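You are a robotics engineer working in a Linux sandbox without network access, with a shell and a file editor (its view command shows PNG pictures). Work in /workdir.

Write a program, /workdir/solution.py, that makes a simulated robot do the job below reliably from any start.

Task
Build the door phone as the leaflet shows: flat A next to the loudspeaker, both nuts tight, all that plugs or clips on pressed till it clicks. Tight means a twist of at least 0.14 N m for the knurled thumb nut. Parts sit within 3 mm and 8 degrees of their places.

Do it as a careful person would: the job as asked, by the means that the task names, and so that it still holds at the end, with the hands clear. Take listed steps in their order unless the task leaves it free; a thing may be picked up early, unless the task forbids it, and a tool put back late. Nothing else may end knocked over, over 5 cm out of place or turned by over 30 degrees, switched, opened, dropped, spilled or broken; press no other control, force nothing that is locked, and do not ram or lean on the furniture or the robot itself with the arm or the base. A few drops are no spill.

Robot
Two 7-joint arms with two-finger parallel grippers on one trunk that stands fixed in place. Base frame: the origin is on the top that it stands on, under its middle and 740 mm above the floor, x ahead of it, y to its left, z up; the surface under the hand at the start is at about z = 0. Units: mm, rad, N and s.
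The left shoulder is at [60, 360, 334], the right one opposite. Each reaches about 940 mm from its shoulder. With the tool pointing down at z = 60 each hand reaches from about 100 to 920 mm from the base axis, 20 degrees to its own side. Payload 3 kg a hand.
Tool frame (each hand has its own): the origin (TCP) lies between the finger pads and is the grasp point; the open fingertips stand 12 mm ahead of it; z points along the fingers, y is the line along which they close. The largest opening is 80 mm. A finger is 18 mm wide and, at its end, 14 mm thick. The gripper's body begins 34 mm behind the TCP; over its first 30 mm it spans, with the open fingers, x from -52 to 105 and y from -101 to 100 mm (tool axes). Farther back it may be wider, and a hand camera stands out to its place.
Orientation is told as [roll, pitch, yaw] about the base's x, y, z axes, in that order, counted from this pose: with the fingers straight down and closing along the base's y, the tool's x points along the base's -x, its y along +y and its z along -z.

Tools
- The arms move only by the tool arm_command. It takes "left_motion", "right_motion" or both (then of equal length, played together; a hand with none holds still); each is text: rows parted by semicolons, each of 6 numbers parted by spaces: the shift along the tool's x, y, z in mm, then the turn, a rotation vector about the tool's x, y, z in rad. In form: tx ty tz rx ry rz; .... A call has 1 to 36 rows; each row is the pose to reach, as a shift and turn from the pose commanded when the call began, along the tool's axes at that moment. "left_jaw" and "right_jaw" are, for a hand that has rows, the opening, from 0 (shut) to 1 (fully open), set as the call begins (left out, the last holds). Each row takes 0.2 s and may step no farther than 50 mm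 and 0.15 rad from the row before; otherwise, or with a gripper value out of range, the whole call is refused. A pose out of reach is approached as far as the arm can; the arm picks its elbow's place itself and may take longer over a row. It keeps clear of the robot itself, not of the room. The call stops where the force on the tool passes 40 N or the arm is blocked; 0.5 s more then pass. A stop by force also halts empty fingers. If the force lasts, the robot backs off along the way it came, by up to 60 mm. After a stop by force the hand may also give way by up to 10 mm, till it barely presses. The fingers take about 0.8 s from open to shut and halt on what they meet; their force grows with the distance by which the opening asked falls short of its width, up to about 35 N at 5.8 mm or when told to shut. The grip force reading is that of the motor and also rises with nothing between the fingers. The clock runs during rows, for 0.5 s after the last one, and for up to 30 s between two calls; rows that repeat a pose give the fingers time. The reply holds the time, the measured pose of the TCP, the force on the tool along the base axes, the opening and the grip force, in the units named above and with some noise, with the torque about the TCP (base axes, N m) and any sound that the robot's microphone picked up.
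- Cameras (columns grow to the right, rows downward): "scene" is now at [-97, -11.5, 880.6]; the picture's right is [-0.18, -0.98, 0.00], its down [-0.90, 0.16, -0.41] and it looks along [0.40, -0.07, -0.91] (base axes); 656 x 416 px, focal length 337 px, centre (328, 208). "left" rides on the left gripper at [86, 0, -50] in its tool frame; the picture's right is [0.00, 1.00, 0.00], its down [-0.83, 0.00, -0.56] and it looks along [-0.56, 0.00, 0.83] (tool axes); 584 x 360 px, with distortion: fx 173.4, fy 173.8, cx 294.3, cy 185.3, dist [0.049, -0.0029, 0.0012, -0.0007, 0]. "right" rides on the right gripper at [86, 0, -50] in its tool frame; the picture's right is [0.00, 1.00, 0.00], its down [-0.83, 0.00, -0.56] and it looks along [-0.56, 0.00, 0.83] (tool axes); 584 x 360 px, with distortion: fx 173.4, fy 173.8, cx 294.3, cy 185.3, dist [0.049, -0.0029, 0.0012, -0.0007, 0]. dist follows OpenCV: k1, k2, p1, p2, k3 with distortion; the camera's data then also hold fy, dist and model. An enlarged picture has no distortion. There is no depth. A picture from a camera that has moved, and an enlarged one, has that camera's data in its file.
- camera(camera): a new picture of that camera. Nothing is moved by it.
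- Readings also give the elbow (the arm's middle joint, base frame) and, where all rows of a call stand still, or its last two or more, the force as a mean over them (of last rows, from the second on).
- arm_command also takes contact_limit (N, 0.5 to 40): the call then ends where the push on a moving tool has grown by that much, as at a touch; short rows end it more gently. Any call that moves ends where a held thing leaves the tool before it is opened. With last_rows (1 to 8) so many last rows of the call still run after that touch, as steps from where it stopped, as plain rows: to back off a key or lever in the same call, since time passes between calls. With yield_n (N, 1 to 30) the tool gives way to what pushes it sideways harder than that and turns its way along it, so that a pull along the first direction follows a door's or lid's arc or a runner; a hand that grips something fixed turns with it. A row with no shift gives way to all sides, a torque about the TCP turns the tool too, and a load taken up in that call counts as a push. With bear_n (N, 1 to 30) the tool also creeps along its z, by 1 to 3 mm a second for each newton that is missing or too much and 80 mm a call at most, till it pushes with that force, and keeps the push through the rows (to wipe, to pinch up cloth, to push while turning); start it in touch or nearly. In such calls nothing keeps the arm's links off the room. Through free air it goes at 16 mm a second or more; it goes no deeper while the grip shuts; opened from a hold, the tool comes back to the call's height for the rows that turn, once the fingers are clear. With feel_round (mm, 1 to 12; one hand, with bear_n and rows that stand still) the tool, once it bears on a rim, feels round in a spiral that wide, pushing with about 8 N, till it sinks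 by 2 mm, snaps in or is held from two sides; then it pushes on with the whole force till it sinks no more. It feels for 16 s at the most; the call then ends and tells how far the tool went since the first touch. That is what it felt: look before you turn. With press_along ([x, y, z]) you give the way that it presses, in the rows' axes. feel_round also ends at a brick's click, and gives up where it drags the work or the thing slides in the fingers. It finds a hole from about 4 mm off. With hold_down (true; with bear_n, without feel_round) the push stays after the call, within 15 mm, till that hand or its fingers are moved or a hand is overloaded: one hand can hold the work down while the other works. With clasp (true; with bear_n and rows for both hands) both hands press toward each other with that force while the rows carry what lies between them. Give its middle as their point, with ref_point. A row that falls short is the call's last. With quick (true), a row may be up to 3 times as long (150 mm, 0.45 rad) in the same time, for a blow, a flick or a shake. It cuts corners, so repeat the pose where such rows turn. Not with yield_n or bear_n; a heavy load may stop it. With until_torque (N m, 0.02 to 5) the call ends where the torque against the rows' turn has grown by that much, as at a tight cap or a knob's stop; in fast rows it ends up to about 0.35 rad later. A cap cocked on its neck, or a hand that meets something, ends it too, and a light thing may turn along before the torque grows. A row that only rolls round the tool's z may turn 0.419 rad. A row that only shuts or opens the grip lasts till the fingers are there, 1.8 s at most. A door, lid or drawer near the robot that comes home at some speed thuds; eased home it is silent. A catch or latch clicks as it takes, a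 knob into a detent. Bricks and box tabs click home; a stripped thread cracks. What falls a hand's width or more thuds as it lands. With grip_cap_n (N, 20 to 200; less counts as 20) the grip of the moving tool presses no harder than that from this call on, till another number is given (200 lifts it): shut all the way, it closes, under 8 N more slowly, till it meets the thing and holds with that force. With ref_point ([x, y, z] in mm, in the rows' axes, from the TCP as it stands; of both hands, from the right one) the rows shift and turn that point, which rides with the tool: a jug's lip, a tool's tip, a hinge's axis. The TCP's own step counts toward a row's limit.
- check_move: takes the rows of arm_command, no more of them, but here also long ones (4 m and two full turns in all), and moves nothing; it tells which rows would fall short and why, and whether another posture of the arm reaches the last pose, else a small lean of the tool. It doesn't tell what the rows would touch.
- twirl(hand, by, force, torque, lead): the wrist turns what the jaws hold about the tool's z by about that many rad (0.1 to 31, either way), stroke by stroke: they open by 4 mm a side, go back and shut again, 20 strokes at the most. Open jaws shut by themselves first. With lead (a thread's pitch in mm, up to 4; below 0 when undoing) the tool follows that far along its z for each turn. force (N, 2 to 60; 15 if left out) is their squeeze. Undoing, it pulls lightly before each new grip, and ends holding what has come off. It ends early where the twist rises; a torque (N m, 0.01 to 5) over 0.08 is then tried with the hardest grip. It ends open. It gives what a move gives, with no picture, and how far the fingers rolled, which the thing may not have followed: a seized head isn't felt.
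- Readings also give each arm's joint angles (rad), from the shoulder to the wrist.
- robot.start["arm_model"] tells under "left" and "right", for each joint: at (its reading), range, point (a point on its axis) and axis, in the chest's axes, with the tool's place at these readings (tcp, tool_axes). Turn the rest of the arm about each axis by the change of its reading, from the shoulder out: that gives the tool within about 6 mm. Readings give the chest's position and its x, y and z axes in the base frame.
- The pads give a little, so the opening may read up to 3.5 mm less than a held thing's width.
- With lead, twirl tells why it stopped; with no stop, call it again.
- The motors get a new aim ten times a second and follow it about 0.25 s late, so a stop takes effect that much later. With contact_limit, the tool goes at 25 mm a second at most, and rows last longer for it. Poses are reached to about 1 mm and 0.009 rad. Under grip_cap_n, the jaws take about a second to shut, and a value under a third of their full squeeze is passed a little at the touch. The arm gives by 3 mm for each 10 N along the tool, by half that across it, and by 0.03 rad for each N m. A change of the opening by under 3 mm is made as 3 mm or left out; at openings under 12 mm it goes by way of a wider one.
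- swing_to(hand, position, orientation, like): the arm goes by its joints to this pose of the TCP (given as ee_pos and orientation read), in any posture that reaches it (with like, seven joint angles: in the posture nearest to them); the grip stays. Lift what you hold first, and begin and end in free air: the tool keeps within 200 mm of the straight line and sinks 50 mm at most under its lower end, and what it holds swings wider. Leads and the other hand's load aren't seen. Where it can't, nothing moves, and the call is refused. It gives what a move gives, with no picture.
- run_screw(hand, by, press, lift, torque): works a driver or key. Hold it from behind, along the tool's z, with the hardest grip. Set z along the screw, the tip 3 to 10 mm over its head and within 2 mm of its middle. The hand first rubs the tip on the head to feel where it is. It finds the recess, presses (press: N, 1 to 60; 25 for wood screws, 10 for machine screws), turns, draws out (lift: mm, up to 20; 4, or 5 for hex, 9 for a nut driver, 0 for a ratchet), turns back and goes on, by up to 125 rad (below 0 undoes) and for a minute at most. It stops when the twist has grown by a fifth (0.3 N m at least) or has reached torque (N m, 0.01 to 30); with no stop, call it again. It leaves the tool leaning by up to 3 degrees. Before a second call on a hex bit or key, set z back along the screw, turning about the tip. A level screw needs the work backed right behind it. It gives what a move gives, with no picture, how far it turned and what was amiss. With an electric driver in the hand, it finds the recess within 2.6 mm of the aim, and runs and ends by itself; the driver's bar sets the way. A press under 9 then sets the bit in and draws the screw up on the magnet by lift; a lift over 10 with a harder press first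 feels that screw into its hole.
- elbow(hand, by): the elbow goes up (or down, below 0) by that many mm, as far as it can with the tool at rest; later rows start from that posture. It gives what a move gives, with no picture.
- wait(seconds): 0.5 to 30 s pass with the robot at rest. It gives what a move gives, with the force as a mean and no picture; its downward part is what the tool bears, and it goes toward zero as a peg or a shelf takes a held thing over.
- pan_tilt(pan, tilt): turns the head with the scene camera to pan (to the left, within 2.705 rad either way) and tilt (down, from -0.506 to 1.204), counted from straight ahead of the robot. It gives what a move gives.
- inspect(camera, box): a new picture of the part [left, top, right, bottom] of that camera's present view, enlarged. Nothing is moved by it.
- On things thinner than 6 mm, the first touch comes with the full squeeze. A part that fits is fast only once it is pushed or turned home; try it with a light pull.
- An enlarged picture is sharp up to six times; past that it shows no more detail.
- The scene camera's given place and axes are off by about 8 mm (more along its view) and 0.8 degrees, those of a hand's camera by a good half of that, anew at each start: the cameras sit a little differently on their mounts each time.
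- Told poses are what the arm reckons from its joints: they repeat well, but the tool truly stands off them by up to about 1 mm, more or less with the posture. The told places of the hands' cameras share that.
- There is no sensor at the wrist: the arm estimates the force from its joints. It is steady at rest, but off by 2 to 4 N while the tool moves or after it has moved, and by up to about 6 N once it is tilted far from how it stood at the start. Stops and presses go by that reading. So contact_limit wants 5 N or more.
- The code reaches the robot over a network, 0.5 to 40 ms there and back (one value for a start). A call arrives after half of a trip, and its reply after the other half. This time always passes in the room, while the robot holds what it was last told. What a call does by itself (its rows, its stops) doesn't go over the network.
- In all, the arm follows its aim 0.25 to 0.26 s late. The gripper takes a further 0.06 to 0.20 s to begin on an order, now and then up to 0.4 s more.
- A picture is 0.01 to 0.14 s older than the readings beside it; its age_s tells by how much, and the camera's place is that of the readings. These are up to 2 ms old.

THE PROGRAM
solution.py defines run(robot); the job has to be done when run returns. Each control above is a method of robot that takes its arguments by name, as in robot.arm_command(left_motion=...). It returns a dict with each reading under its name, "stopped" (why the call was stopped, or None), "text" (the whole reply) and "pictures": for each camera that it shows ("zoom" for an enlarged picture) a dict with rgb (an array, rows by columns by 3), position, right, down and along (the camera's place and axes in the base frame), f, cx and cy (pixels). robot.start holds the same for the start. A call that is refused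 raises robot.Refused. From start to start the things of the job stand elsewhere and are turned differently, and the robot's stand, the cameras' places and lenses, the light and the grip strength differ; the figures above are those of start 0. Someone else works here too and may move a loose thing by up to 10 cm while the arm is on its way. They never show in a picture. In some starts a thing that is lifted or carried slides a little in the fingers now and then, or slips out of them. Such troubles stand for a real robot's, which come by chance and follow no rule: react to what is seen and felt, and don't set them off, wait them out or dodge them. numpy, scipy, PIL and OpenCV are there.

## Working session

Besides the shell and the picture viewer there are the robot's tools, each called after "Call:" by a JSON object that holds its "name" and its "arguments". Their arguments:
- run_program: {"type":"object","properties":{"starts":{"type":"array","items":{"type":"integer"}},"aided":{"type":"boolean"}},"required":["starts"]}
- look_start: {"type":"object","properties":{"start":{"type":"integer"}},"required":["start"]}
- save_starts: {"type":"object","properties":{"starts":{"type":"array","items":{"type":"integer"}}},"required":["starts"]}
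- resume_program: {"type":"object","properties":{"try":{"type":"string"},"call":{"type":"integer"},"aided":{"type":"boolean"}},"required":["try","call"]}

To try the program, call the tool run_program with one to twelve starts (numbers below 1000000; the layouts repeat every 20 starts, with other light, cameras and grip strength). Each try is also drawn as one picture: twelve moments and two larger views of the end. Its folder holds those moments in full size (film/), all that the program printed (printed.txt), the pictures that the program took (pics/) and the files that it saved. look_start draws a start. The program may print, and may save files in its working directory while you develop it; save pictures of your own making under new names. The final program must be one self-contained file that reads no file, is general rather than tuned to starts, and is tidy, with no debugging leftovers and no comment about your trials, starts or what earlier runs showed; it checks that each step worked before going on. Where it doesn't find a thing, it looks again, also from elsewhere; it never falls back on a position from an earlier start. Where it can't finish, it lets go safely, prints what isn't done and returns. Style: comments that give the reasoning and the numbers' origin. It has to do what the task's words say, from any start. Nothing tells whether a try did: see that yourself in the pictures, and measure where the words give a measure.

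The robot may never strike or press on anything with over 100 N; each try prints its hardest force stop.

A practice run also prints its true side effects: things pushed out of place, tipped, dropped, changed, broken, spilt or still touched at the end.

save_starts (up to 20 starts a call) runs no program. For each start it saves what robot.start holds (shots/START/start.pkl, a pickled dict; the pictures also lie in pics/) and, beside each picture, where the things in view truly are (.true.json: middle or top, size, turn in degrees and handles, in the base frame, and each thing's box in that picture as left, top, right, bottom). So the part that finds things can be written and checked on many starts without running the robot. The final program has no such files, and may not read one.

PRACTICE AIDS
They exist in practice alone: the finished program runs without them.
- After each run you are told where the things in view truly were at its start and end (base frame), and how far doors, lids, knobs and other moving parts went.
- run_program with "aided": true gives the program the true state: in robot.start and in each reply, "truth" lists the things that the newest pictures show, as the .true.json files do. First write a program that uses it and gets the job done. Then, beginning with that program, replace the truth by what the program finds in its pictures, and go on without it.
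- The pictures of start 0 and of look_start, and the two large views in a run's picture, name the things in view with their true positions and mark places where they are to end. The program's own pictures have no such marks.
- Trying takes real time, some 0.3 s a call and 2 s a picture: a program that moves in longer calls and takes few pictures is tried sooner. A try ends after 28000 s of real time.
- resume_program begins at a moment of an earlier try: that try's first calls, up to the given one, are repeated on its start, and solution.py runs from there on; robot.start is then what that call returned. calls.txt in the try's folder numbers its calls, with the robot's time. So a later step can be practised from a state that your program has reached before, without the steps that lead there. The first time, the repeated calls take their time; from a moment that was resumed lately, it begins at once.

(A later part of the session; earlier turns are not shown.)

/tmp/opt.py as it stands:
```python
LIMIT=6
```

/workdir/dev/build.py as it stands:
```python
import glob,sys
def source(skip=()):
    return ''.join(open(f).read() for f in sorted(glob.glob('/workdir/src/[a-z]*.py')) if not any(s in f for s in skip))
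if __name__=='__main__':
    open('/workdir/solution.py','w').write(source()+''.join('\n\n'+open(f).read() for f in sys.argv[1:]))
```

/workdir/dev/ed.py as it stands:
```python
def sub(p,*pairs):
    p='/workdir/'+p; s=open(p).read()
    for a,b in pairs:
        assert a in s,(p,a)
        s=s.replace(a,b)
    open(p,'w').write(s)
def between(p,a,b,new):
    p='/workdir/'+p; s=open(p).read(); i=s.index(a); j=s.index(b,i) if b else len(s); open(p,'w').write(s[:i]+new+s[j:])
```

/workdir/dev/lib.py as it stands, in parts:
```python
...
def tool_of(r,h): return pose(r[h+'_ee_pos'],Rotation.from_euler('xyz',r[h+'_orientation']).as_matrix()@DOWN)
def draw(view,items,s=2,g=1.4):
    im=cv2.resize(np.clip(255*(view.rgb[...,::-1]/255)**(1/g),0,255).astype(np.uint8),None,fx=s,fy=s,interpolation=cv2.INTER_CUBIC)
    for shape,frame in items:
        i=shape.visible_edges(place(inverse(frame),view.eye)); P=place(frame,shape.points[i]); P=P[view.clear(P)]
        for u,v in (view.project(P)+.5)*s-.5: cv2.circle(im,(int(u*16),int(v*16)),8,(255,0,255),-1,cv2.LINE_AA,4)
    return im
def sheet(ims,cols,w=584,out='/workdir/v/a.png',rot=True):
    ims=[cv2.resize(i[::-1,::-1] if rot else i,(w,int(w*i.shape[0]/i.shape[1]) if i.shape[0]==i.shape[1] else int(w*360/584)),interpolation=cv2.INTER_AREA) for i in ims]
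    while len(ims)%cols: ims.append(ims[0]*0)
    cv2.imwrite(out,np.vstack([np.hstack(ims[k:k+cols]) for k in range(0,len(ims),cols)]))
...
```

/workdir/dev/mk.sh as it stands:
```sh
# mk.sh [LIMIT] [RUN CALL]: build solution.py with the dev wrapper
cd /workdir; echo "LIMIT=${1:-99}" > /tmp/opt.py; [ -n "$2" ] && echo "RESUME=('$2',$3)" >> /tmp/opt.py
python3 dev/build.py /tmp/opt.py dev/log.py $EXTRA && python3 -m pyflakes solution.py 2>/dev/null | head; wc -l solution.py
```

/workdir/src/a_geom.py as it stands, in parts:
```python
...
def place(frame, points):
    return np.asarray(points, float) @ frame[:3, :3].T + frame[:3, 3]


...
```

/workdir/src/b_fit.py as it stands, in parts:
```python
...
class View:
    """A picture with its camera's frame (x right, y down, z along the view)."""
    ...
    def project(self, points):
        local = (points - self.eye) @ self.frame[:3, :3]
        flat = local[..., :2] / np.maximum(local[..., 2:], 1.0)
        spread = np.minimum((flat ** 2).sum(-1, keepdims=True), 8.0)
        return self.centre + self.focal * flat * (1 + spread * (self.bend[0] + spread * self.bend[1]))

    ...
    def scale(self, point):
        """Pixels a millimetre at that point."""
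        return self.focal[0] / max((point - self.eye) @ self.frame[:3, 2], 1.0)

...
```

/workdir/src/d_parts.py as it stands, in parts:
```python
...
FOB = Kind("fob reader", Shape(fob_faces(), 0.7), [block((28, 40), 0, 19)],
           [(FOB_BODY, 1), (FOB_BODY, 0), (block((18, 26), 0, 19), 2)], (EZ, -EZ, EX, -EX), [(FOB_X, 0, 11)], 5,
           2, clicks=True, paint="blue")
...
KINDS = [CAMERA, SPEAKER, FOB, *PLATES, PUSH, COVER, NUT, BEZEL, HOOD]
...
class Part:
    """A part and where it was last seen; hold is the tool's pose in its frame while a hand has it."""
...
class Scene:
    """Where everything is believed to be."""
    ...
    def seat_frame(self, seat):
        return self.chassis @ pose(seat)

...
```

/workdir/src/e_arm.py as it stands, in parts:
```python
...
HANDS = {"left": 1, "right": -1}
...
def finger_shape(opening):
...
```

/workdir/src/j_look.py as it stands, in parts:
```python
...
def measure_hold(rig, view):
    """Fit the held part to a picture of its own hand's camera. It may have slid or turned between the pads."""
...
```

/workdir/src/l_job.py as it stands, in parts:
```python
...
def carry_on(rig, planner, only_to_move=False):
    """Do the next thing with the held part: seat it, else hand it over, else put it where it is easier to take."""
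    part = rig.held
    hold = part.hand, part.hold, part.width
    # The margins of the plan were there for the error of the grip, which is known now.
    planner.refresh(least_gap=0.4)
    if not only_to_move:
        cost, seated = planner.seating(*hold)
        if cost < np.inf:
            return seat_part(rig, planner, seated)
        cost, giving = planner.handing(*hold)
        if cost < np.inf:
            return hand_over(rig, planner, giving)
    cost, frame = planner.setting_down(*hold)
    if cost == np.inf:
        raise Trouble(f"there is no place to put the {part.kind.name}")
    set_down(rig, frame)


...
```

Call:
{"name": "run_program", "arguments": {"starts": [0,7], "aided": true}}

```text
start 0: the program crashed; ended at 129 s after 80 calls; force stops 0; side effects: slim camera is still touched; picture: runs/025_start0/film.png
truly, at the start (base frame, mm): round loudspeaker middle [256.0, 124.0, 17.0], turned 19.0 degrees; red name plate middle [303.0, -411.0, 22.0], turned -109.0 degrees; teal name plate middle [369.0, -93.0, 22.0], turned -175.0 degrees; door phone cover middle [425.0, -70.0, 24.0], turned -90.0 degrees; camera module middle [164.0, 95.0, 15.0], turned 136.0 degrees; fob reader middle [159.0, 175.0, 10.0], turned 102.0 degrees; steel bell push middle [352.0, -262.0, 16.0], turned 127.0 degrees; steel bell push middle [391.0, -353.0, 16.0], turned -91.0 degrees; knurled thumb nut middle [366.0, -192.0, 17.0], turned 179.0 degrees; knurled thumb nut middle [380.0, -313.0, 17.0], turned -34.0 degrees; lens bezel middle [304.0, -495.0, 6.0], turned 120.0 degrees; rain hood middle [383.0, 243.0, 35.0], turned -55.0 degrees; door phone leaflet middle [583.0, -70.0, 133.0], turned -90.0 degrees; green job board middle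 [340.0, -70.0, 9.0], turned -90.0 degrees; door phone chassis middle [290.0, -70.0, 30.0], turned -90.0 degrees
truly, at the end (base frame, mm): round loudspeaker middle [256.0, 124.0, 17.0], turned 19.0 degrees; red name plate middle [303.0, -411.0, 22.0], turned -109.0 degrees; yellow name plate middle [243.0, -424.0, 22.0], turned -115.0 degrees; door phone cover middle [425.0, -70.0, 24.0], turned -90.0 degrees; camera module middle [126.0, 117.0, 71.0], turned 154.0 degrees; fob reader middle [159.0, 175.0, 10.0], turned 102.0 degrees; steel bell push middle [352.0, -262.0, 16.0], turned 127.0 degrees; steel bell push middle [391.0, -353.0, 16.0], turned -91.0 degrees; knurled thumb nut middle [380.0, -313.0, 17.0], turned -34.0 degrees; rain hood middle [383.0, 243.0, 35.0], turned -55.0 degrees; door phone chassis middle [290.0, -70.0, 30.0], turned -90.0 degrees; green job board middle [340.0, -70.0, 9.0], turned -90.0 degrees; orange t-shirt middle [411.0, 419.0, 46.0], its own corners (two of the hem, then the upper outer ends) [[455.0, 518.0, 2.0], [435.0, 485.0, 1.0], [371.0, 515.0, 30.0], [386.0, 516.0, 4.0]], the middle of its top edge [389.0, 360.0, 78.0], 12% lying open
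  54   61 survey: missing [] low []
  54   61 == take camera module (99s)
  59  100 look r True True 0.68 [164.1  95.2  14. ] moved 1.2 err[ 0.1  0.2 -1. ] tilt 0/0 yaw 136/136
  62  103 look r False False 0.68 [164.1  95.2  14. ] moved 0.0 err[ 50.1 -25.8  -1. ] tilt 0/0 yaw 136/154
camera module: the camera module isn't where it was
  62  103 == hunt  (131s)
  66  111 == take camera module (138s)
  70  118 look r True True 0.65 [113.2 122.4  14. ] moved 1.2 err[-0.8  1.4 -1. ] tilt 0/0 yaw 154/154
  73  121 look r False True 0.61 [113.2 122.7  13.8] moved 0.3 err[-0.8  1.7 -1.2] tilt 0/0 yaw 154/154
  77  127 gripped r w29.1/30 open +12.0 lean 14/14 [-3.07  0.   22.47]
  80  129 hold 0.84 change [-0.04 -0.75  0.59  0.01 -0.01  0.01] err[-1.4  0.9 -0.8] tilt 0/0 yaw 155/154
  80  129 end (157s)
Traceback (most recent call last):
  File "solution.py", line 2428, in run
    try: _run(robot)
         ~~~~^^^^^^^
  File "solution.py", line 2336, in run
    build_in(rig, kind, seat)
    ~~~~~~~~^^^^^^^^^^^^^^^^^
  File "solution.py", line 2415, in build_in
    _build(rig,kind,seat)
    ~~~~~~^^^^^^^^^^^^^^^
  File "solution.py", line 2307, in build_in
    carry_on(rig, Planner(rig, rig.held, seat))
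    ~~~~~~~~^^^^^^^^^^^^^^^^^^^^^^^^^^^^^^^^^^^
  File "solution.py", line 2392, in g
    r=f(*a,**k)
  File "solution.py", line 2287, in carry_on
    planner.refresh(least_gap=0.4)
    ^^^^^^^^^^^^^^^
AttributeError: 'Planner' object has no attribute 'refresh'

start 7: the program crashed; ended at 113 s after 66 calls; force stops 0; side effects: slim camera is still touched; picture: runs/025_start7/film.png
truly, at the start (base frame, mm): round loudspeaker middle [320.0, 270.0, 17.0], turned -90.0 degrees; red name plate middle [374.0, -309.0, 7.0], turned 55.0 degrees; yellow name plate middle [331.0, -301.0, 13.0], turned -82.0 degrees; teal name plate middle [305.0, -110.0, 23.0], turned -90.0 degrees; door phone cover middle [475.0, 80.0, 24.0], turned -90.0 degrees; camera module middle [212.0, 284.0, 15.0], turned -128.0 degrees; fob reader middle [216.0, 111.0, 10.0], turned 49.0 degrees; steel bell push middle [478.0, -85.0, 15.0], turned 103.0 degrees; steel bell push middle [319.0, -194.0, 15.0], turned -35.0 degrees; steel bell push middle [439.0, -180.0, 15.0], turned -145.0 degrees; knurled thumb nut middle [440.0, -93.0, 17.0], turned 28.0 degrees; knurled thumb nut middle [405.0, -160.0, 17.0], turned -166.0 degrees; lens bezel middle [438.0, -323.0, 6.0], turned 121.0 degrees; rain hood middle [468.0, 312.0, 35.0], turned -23.0 degrees; door phone leaflet middle [633.0, 80.0, 133.0], turned -90.0 degrees; green job board middle [390.0, 80.0, 9.0], turned -90.0 degrees
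truly, at the end (base frame, mm): round loudspeaker middle [320.0, 270.0, 17.0], turned -90.0 degrees; teal name plate middle [305.0, -110.0, 23.0], turned -90.0 degrees; door phone cover middle [475.0, 80.0, 24.0], turned -90.0 degrees; camera module middle [221.0, 278.0, 71.0], turned -128.0 degrees; fob reader middle [216.0, 111.0, 10.0], turned 49.0 degrees; steel bell push middle [478.0, -85.0, 15.0], turned 103.0 degrees; steel bell push middle [439.0, -180.0, 15.0], turned -145.0 degrees; knurled thumb nut middle [440.0, -93.0, 17.0], turned 28.0 degrees; lens bezel middle [438.0, -323.0, 6.0], turned 121.0 degrees; rain hood middle [468.0, 312.0, 35.0], turned -23.0 degrees; door phone chassis middle [340.0, 80.0, 30.0], turned -90.0 degrees; green job board middle [390.0, 80.0, 9.0], turned -90.0 degrees; orange t-shirt middle [461.0, 569.0, 46.0], its own corners (two of the hem, then the upper outer ends) [[505.0, 668.0, 2.0], [485.0, 635.0, 1.0], [421.0, 665.0, 30.0], [436.0, 666.0, 4.0]], the middle of its top edge [439.0, 510.0, 78.0], 12% lying open; door phone leaflet middle [633.0, 80.0, 133.0], turned -90.0 degrees
  55   69 survey: missing [] low []
  55   69 == take camera module (109s)
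  58  103 look r True True 0.72 [210.8 284.8  14. ] moved 3.1 err[-1.2  0.8 -1. ] tilt 0/0 yaw -127/-128
  60  106 look r False True 0.66 [210.9 285.1  13.6] moved 0.5 err[-1.1  1.1 -1.4] tilt 0/0 yaw -127/-128
  63  112 gripped r w29.1/30 open +12.0 lean 15/15 [ 0.    2.3  19.57]
  66  113 hold 0.89 change [ 0.02 -0.42  0.3  -0.   -0.    0.  ] err[-1.1  0.7 -0.9] tilt 0/0 yaw -127/-128
  66  113 end (152s)
Traceback (most recent call last):
  File "solution.py", line 2428, in run
    try: _run(robot)
         ~~~~^^^^^^^
  File "solution.py", line 2336, in run
    build_in(rig, kind, seat)
    ~~~~~~~~^^^^^^^^^^^^^^^^^
  File "solution.py", line 2415, in build_in
    _build(rig,kind,seat)
    ~~~~~~^^^^^^^^^^^^^^^
  File "solution.py", line 2307, in build_in
    carry_on(rig, Planner(rig, rig.held, seat))
    ~~~~~~~~^^^^^^^^^^^^^^^^^^^^^^^^^^^^^^^^^^^
  File "solution.py", line 2392, in g
    r=f(*a,**k)
  File "solution.py", line 2287, in carry_on
    planner.refresh(least_gap=0.4)
    ^^^^^^^^^^^^^^^
AttributeError: 'Planner' object has no attribute 'refresh'
```

```bash
cd /workdir/dev && python3 - <<'EOF'
from ed import *
sub('src/l_job.py',('''    # The margins of the plan were there for the error of the grip, which is known now.
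    planner.refresh(least_gap=0.4)
''',''))
EOF
bash mk.sh 9
```

```text
2428 solution.py
```

Call:
{"name": "run_program", "arguments": {"starts": [0,7], "aided": true}}

```text
start 0: the program ran to its end; ended at 128 s after 77 calls; force stops 0; side effects: none; picture: runs/026_start0/film.png
truly, at the start (base frame, mm): round loudspeaker middle [256.0, 124.0, 17.0], turned 19.0 degrees; red name plate middle [303.0, -411.0, 22.0], turned -109.0 degrees; teal name plate middle [369.0, -93.0, 22.0], turned -175.0 degrees; door phone cover middle [425.0, -70.0, 24.0], turned -90.0 degrees; camera module middle [164.0, 95.0, 15.0], turned 136.0 degrees; fob reader middle [159.0, 175.0, 10.0], turned 102.0 degrees; steel bell push middle [352.0, -262.0, 16.0], turned 127.0 degrees; steel bell push middle [391.0, -353.0, 16.0], turned -91.0 degrees; knurled thumb nut middle [366.0, -192.0, 17.0], turned 179.0 degrees; knurled thumb nut middle [380.0, -313.0, 17.0], turned -34.0 degrees; lens bezel middle [304.0, -495.0, 6.0], turned 120.0 degrees; rain hood middle [383.0, 243.0, 35.0], turned -55.0 degrees; door phone leaflet middle [583.0, -70.0, 133.0], turned -90.0 degrees; green job board middle [340.0, -70.0, 9.0], turned -90.0 degrees; door phone chassis middle [290.0, -70.0, 30.0], turned -90.0 degrees
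truly, at the end (base frame, mm): round loudspeaker middle [256.0, 124.0, 17.0], turned 19.0 degrees; red name plate middle [303.0, -411.0, 22.0], turned -109.0 degrees; yellow name plate middle [243.0, -424.0, 22.0], turned -115.0 degrees; teal name plate middle [369.0, -93.0, 22.0], turned -175.0 degrees; door phone cover middle [425.0, -70.0, 24.0], turned -90.0 degrees; camera module middle [360.0, 138.0, 24.0], turned -89.0 degrees; fob reader middle [159.0, 175.0, 10.0], turned 102.0 degrees; steel bell push middle [351.0, -262.0, 16.0], turned -157.0 degrees; steel bell push middle [171.0, -490.0, 7.0], turned 1.0 degrees; steel bell push middle [390.0, -354.0, 16.0], turned -164.0 degrees; knurled thumb nut middle [366.0, -192.0, 17.0], turned 179.0 degrees; knurled thumb nut middle [380.0, -313.0, 17.0], turned -34.0 degrees; lens bezel middle [304.0, -495.0, 6.0], turned 120.0 degrees; rain hood middle [383.0, 243.0, 35.0], turned -55.0 degrees
  55   61 survey: missing [] low []
  55   61 == take camera module (83s)
  59   99 look r True True 0.68 [164.   95.3  14.1] moved 1.2 err[-0.   0.3 -0.9] tilt 0/0 yaw 136/136
  61  101 look r False True 0.67 [164.2  95.1  13.7] moved 0.5 err[ 0.2  0.1 -1.3] tilt 0/0 yaw 136/136
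  64  107 gripped r w29.1/30 open +12.0 lean 0/0 [ 0.    0.   20.75]
  67  109 hold 0.74 change [-1.   -0.31  0.29  0.01  0.   -0.  ] err[ 0.8 -0.7 -0.9] tilt 0/0 yaw 135/136
  67  109 == seat_part camera module (115s)
camera module: the right arm finds no way to [290.  18.  75.]
  68  110 == seat_part camera module (116s)
camera module: the right arm finds no way to [290.  18.  75.]
  68  110 == seat_part camera module (116s)
camera module: the right arm finds no way to [290.  18.  75.]
  68  110 == seat_part camera module (117s)
camera module: the right arm finds no way to [290.  18.  75.]
  68  110 == seat_part camera module (117s)
camera module: the right arm finds no way to [290.  18.  75.]
  68  110 == seat_part camera module (117s)
camera module: the right arm finds no way to [290.  18.  75.]
  68  110 == seat_part camera module (117s)
camera module: the right arm finds no way to [290.  18.  75.]
  68  110 == seat_part camera module (117s)
camera module: the right arm finds no way to [290.  18.  75.]
  68  110 == seat_part camera module (117s)
camera module: the right arm finds no way to [290.  18.  75.]
  68  110 == seat_part camera module (117s)
camera module: the right arm finds no way to [290.  18.  75.]
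Stopped: gave up on the camera module.
  68  110 == set_down  (117s)
Not built in: camera module, loudspeaker, fob reader, name plate A, name plate B, name plate C, bell push, bell push, bell push, cover, thumb nut, thumb nut, lens bezel, rain hood.
  77  128 end (134s)

start 7: the program ran to its end; ended at 555 s after 470 calls; force stops 1, the hardest at 60 N; side effects: none; picture: runs/026_start7/film.png
truly, at the start (base frame, mm): round loudspeaker middle [320.0, 270.0, 17.0], turned -90.0 degrees; red name plate middle [374.0, -309.0, 7.0], turned 55.0 degrees; yellow name plate middle [331.0, -301.0, 13.0], turned -82.0 degrees; teal name plate middle [305.0, -110.0, 23.0], turned -90.0 degrees; door phone cover middle [475.0, 80.0, 24.0], turned -90.0 degrees; camera module middle [212.0, 284.0, 15.0], turned -128.0 degrees; fob reader middle [216.0, 111.0, 10.0], turned 49.0 degrees; steel bell push middle [478.0, -85.0, 15.0], turned 103.0 degrees; steel bell push middle [319.0, -194.0, 15.0], turned -35.0 degrees; steel bell push middle [439.0, -180.0, 15.0], turned -145.0 degrees; knurled thumb nut middle [440.0, -93.0, 17.0], turned 28.0 degrees; knurled thumb nut middle [405.0, -160.0, 17.0], turned -166.0 degrees; lens bezel middle [438.0, -323.0, 6.0], turned 121.0 degrees; rain hood middle [468.0, 312.0, 35.0], turned -23.0 degrees; door phone leaflet middle [633.0, 80.0, 133.0], turned -90.0 degrees; green job board middle [390.0, 80.0, 9.0], turned -90.0 degrees
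truly, at the end (base frame, mm): round loudspeaker middle [329.0, 69.0, 37.0], turned -90.0 degrees; red name plate middle [374.0, -309.0, 7.0], turned 55.0 degrees; yellow name plate middle [331.0, -301.0, 13.0], turned -82.0 degrees; teal name plate middle [305.0, -110.0, 23.0], turned -90.0 degrees; door phone cover middle [475.0, 80.0, 24.0], turned -90.0 degrees; camera module middle [333.0, 112.0, 41.0], turned -96.0 degrees; fob reader middle [315.0, -70.0, 53.0], turned -95.0 degrees; steel bell push middle [478.0, -85.0, 16.0], turned 103.0 degrees; steel bell push middle [319.0, -194.0, 16.0], turned -35.0 degrees; steel bell push middle [439.0, -180.0, 16.0], turned -145.0 degrees; knurled thumb nut middle [440.0, -93.0, 17.0], turned 28.0 degrees; knurled thumb nut middle [405.0, -160.0, 17.0], turned -166.0 degrees; lens bezel middle [438.0, -323.0, 6.0], turned 121.0 degrees; rain hood middle [468.0, 312.0, 35.0], turned -23.0 degrees
 change [ 1.42  0.44  0.79 -0.02 -0.09 -0.01] err[ 0.7 -1.4 -1.7] tilt 5/5 yaw -90/-90
 427  513 == seat_part fob reader (671s)
 430  515 hold 0.85 change [-0.04  0.32 -0.21 -0.   -0.   -0.  ] err[ 1.2 -1.4 -2.3] tilt 0/1 yaw -89/-89
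 431  515 chassis [341.09  75.63  10.5 ] change [4.68 1.05 1.87] 0.89/494
 434  518 hold 0.83 change [-0.39  0.02  0.69  0.01 -0.    0.01] err[ 0.8 -1.2 -2.2] tilt 0/2 yaw -89/-89
 434  518 chassis [340.97  75.55  10.62] change [ 0.08 -0.12  0.12] 0.86/422
 439  524 > arm_c l [341.  -18.4  42.9] F [ 1.3  2.  10.4] heard: snap
 439  524 pressed 33.0 F [ 0.3  0.7 11.5] left -1.1
 440  525 inserted True [ 0.24 -1.01 -1.07] F [2.8 0.1 2.6]
 443  528 chassis [340.84  75.85  10.49] change [-0.3  -0.12 -0.12] 0.76/693
 443  528 SITS False 0.82 [ 1.65 -0.21 -2.09] err[ 0.7 -1.7 -3. ] tilt 1/1 yaw -89/-89
fob reader: the fob reader doesn't sit right
 443  528 == take fob reader (696s)
 447  532 look l True True 0.68 [341.3 -18.2  28. ] moved 1.2 err[ 0.3 -2.2 -4. ] tilt 1/1 yaw -89/-89
 449  534 look l False True 0.66 [341.2 -18.4  29.3] moved 1.3 err[ 0.2 -2.4 -2.7] tilt 1/1 yaw -89/-89
 453  540 gripped l w39.0/40 open +12.0 lean 1/0 [-0.    0.   22.75]
 456  542 hold 0.84 change [ 2.75  0.26  0.3  -0.01 -0.23  0.  ] err[ 1.1 -0.7 -1.6] tilt 13/14 yaw -89/-89
 456  542 == seat_part fob reader (713s)
 458  543 hold 0.82 change [ 2.35 -0.05 -1.13 -0.   -0.15 -0.  ] err[ 0.8 -1.1 -1.6] tilt 8/9 yaw -89/-89
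 458  543 == seat_part fob reader (716s)
 461  545 hold 0.91 change [ 2.47  0.02 -1.2  -0.   -0.14  0.  ] err[ 0.9 -0.7 -1.9] tilt 8/9 yaw -89/-89
 461  545 == seat_part fob reader (721s)
 463  546 hold 0.96 change [ 2.84 -0.04 -1.29 -0.   -0.14  0.  ] err[ 0.5  0.3 -1.9] tilt 8/9 yaw -89/-89
 463  546 == seat_part fob reader (724s)
 465  547 hold 0.92 change [ 1.55  0.19 -0.89 -0.   -0.1   0.  ] err[ 0.9  0.9 -1.2] tilt 5/9 yaw -89/-89
 465  547 == seat_part fob reader (728s)
 467  548 hold 0.93 change [ 3.22 -0.14 -1.34 -0.   -0.19 -0.  ] err[ 1.2 -0.3 -1.9] tilt 11/9 yaw -89/-90
 467  548 == set_down  (731s)
 469  552 > swing l [338.  -29.9 145.3] F [ 0.6  0.4 -3.4] heard: thud / stopped (left hand): the held thing left the tool; the commanded pose is now the measured one
fob reader: the fob reader slipped out of the fingers
Stopped: gave up on the fob reader.
Not built in: fob reader, name plate A, name plate B, name plate C, bell push, bell push, bell push, cover, thumb nut, thumb nut, lens bezel, rain hood.
 470  555 end (741s)
```

```bash
cd /workdir && head -70 runs/026_start7/printed.txt | cut -c1-190
```

```text
  55   68 survey: missing [] low []
  55   68 == take camera module (89s)
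  58  102 look r True True 0.70 [211.7 284.3  13.8] moved 2.7 err[-0.3  0.3 -1.2] tilt 0/0 yaw -127/-128
  61  106 look r False True 0.66 [210.7 285.   13.8] moved 1.2 err[-1.3  1.  -1.2] tilt 0/0 yaw -127/-128
  64  111 gripped r w29.1/30 open +12.0 lean 15/15 [ 0.    2.3  19.57]
  67  113 hold 0.90 change [-0.51  0.46  0.2  -0.01 -0.    0.01] err[-1.3  1.3  0. ] tilt 0/0 yaw -127/-128
  67  113 == set_down  (128s)
  71  121 > arm_c r [412.7  80.1  29.8] F [1.  0.5 1.3] stopped in row 13 (right hand): TOUCH, as far along as the tool got
  73  123 == take camera module (139s)
  77  129 look r True True 0.58 [411.3  80.5  23. ] moved 1.8 err[-0.7  0.5 -1. ] tilt 0/0 yaw -89/-90
  80  133 look r False True 0.55 [411.4  80.4  22.7] moved 0.3 err[-0.6  0.4 -1.3] tilt 0/0 yaw -90/-90
  83  138 gripped r w12.8/14 open +12.0 lean 0/0 [ 0.    0.   31.25]
  86  140 hold 0.88 change [-0.62  0.12 -0.19  0.   -0.01  0.01] err[-0.4  1.1 -0.6] tilt 0/0 yaw -89/-90
  86  140 == seat_part camera module (156s)
  91  145 hold 0.87 change [-0.15 -0.01 -0.16 -0.    0.   -0.  ] err[-0.2  0.8 -1. ] tilt 0/1 yaw -90/-91
  92  145 chassis [339.71  80.26   8.88] change [-0.18 -0.52 -0.05] 0.92/420
  95  148 hold 0.82 change [-0.31  0.16 -0.04 -0.    0.    0.  ] err[ 0.1  1.3 -1.6] tilt 0/1 yaw -89/-90
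  95  148 chassis [339.99  80.28   8.8 ] change [-0.02  0.29 -0.08] 0.92/264
  98  152 > arm_c r [339.9 170.2  54. ] F [ 2.5  1.6 -0.9] stopped in row 3 (right hand): TOUCH, as far along as the tool got
 103  158 > arm_c r [339.9 171.5  50.4] F [-1.6 -1.6 18.8] heard: snap
 103  158 pressed 33.0 F [-3.9  0.2 18. ] left -1.0
 104  159 inserted True [-0.1   1.5  -0.96] F [3.2 4.3 7.1]
 107  162 chassis [339.85  80.09   9.01] change [ 0.19 -0.14  0.21] 0.73/502
 107  162 SITS True 0.78 [-0.84 -0.01 -1.18] err[-0.4  1.4 -1.8] tilt 1/1 yaw -90/-90
 107  162 == take loudspeaker (191s)
 111  168 look r True True 0.73 [319.8 270.6  17.1] moved 3.2 err[-0.2  0.6  0.1] tilt 0/0
 114  174 look r False True 0.63 [319.7 270.2  17.5] moved 0.6 err[-0.3  0.2  0.5] tilt 0/0
 117  179 gripped r w33.9/36 open +12.0 lean 0/0 [-0.    0.   19.75]
 119  181 > arm_c r [319.4 270.1  86.3] F [-0.7  1.1 -1. ] stopped in row 2 (right hand): the held thing left the tool; the commanded pose is now the measured one
loudspeaker: the loudspeaker slipped out of the fingers
 119  181 == hunt  (210s)
 122  185 == take loudspeaker (212s)
 125  195 look r True True 0.71 [315.1 277.3  17. ] moved 0.9 err[-0.9  0.3 -0. ] tilt 0/0
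 127  198 look r False True 0.67 [315.6 277.4  17.5] moved 0.7 err[-0.4  0.4  0.5] tilt 0/0
 130  204 gripped r w34.6/36 open +12.0 lean 0/0 [-0.    0.   19.75]
 133  205 hold 0.91 change [ 0.02 -0.46 -0.03 -0.   -0.    0.  ] err[-0.7  0.3  0.1] tilt 0/0
 133  205 == seat_part loudspeaker (232s)
 138  210 hold 0.91 change [-0.33  0.2  -0.29  0.    0.    0.  ] err[-0.6  0.8 -0.1] tilt 0/0
 139  210 chassis [339.57  80.25   8.88] change [-0.16 -0.28 -0.13] 0.77/460
 142  213 hold 0.93 change [ 0.26  0.02  0.28 -0.    0.    0.  ] err[-1.   1.   0.3] tilt 0/1
 142  213 chassis [339.55  80.36   8.94] change [-0.11 -0.02  0.06] 0.76/515
 147  218 pressed 12.0 F [-0.5 -2.8 11.5] left 1.0
 148  220 inserted True [0.38 0.24 0.98] F [ 1.1 -0.5  6. ]
 151  223 chassis [339.35  80.54   8.93] change [-0.18 -0.2  -0.01] 0.76/973
 151  223 SITS True 0.93 [-0.11  0.02  0.68] err[-0.7  0.7  0.1] tilt 0/0
 151  223 == take fob reader (254s)
 155  228 look r True True 0.67 [213.8 109.8   5.6] moved 5.7 err[-2.2 -1.2 -4.4] tilt 0/0 yaw 48/49
 157  230 look r False True 0.71 [214.4 110.4   8.3] moved 2.8 err[-1.6 -0.6 -1.7] tilt 0/0 yaw 48/49
 159  231 look r False True 0.70 [214.4 110.5   8. ] moved 0.3 err[-1.6 -0.5 -2. ] tilt 0/0 yaw 48/49
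 162  237 gripped r w39.0/40 open +12.0 lean 0/0 [ 0.    0.   19.75]
 165  239 hold 0.80 change [-1.2   0.28 -0.52 -0.01 -0.01  0.01] err[-2.3 -1.5 -2.4] tilt 0/0 yaw 49/48
 165  239 == seat_part fob reader (269s)
 169  244 hold 0.86 change [ 0.01 -0.41  0.67  0.01  0.01 -0.01] err[ 0.   2.3 -1. ] tilt 1/1 yaw -90/-91
 170  244 chassis [339.65  80.21   8.7 ] change [ 0.32  0.3  -0.23] 0.90/322
 173  247 hold 0.82 change [ 0.04 -0.37 -0.06 -0.   -0.01 -0.  ] err[ 0.5  2.  -1.7] tilt 1/0 yaw -90/-90
 173  247 chassis [339.53  80.13   9.  ] change [ 0.09 -0.13  0.29] 0.86/494
 176  251 > arm_c r [340.1 -11.7  39.4] F [0.  0.2 0.1] stopped in row 3 (right hand): TOUCH, as far along as the tool got
 179  255 > arm_c r [340.3 -11.1  38.2] F [-3.8 -1.1 15.8] heard: snap
 179  255 pressed 33.0 F [-5.  -1.8 15.1] left -1.2
 180  256 inserted True [ 0.44  1.88 -1.09] F [-1.4  2.   4.9]
 183  259 chassis [339.67  80.02   8.57] change [ 0.11  0.14 -0.43] 0.79/917
 183  259 SITS False 0.81 [-1.45  0.21 -1.84] err[ 0.2  1.5 -2.9] tilt 0/0 yaw -89/-90
fob reader: the fob reader doesn't sit right
 183  259 == take fob reader (299s)
 188  264 look r True True 0.66 [340.2 -10.1  25.6] moved 1.6 err[ 0.2  1.9 -4.4] tilt 0/0 yaw -89/-90
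 190  265 look r False True 0.64 [340.2 -10.5  26.8] moved 1.4 err[ 0.2  1.5 -3.2] tilt 0/0 yaw -89/-90
 193  271 gripped r w39.0/40 open +12.0 lean 0/0 [ 0.    0.   22.25]
 194  272 > arm_c r [340.6 -10.2  51.7] F [ 1.6 -1.3 -0.4] heard: pop
 196  273 hold 0.84 change [-0.25  0.38  1.08 -0.01 -0.    0.01] err[-0.   2.  -1.6] tilt 0/0 yaw -89/-90
 196  273 == seat_part fob reader (313s)
```

```bash
cd /workdir/dev && cat >> lib.py <<'EOF'
def load(run):
    D=pickle.load(open('/workdir/runs/%s/log.pkl'%run,'rb')); D['by']={v['n']:v for v in D['views']}; return D
def view_of(v):
    P=dict(v['picture']); P['rgb']=cv2.imdecode(P['rgb'],1); w=View(P,v['frame']); r=v['reading']
    if v['camera'] in HANDS:
        t=tool_of(r,v['camera']); w.screens=[(finger_shape(r[h+'_gripper_width']),tool_of(r,h)) for h in HANDS if np.linalg.norm(tool_of(r,h)[:3,3]-t[:3,3])<150]
    return w
def part_of(p): return None if p is None else Part(**dict(p,kind=KINDS[p['kind']]))
def scene_of(d):
    s=Scene(); s.chassis,s.leaflet,s.loose,s.seated=d['chassis'],d['leaflet'],[part_of(p) for p in d['loose']],tuple((KINDS[k],x) for k,x in d['seated']); s.failed=d['failed']; return s
class FakeRig(Rig):
    def __init__(self,d,reading):
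        self.scene=scene_of(d); self.reading=reading; self.held=part_of(d['held']); self.corrections=d['corr']
EOF
python3 - <<'EOF'
from lib import *
D=load('026_start7'); ims=[]
for n in (94,95,168,169,172,173,183):
    if n not in D['by']: continue
    v=D['by'][n]; w=view_of(v); rig=FakeRig(v['state'],v['reading'])
    if rig.held: measure_hold(rig,w); w.screens.pop(); it=[(rig.held.kind.shape,rig.held.frame)]
    else: it=[(FOB.shape,rig.scene.seat_frame(FOB.seats[0]))]
    im=draw(w,it,2); c=(w.project(place(it[0][1],it[0][0].middle))*2).astype(int); im=cv2.getRectSubPix(im,(600,600),(float(c[0]),float(c[1]))); ims.append(im); print(n,w.scale(place(it[0][1],it[0][0].middle)))
sheet(ims,2,600,rot=True)
EOF
```

```text
95 4.422901283854826
169 4.852609553357761
173 4.046003370287184
183 3.3762746136067885
```

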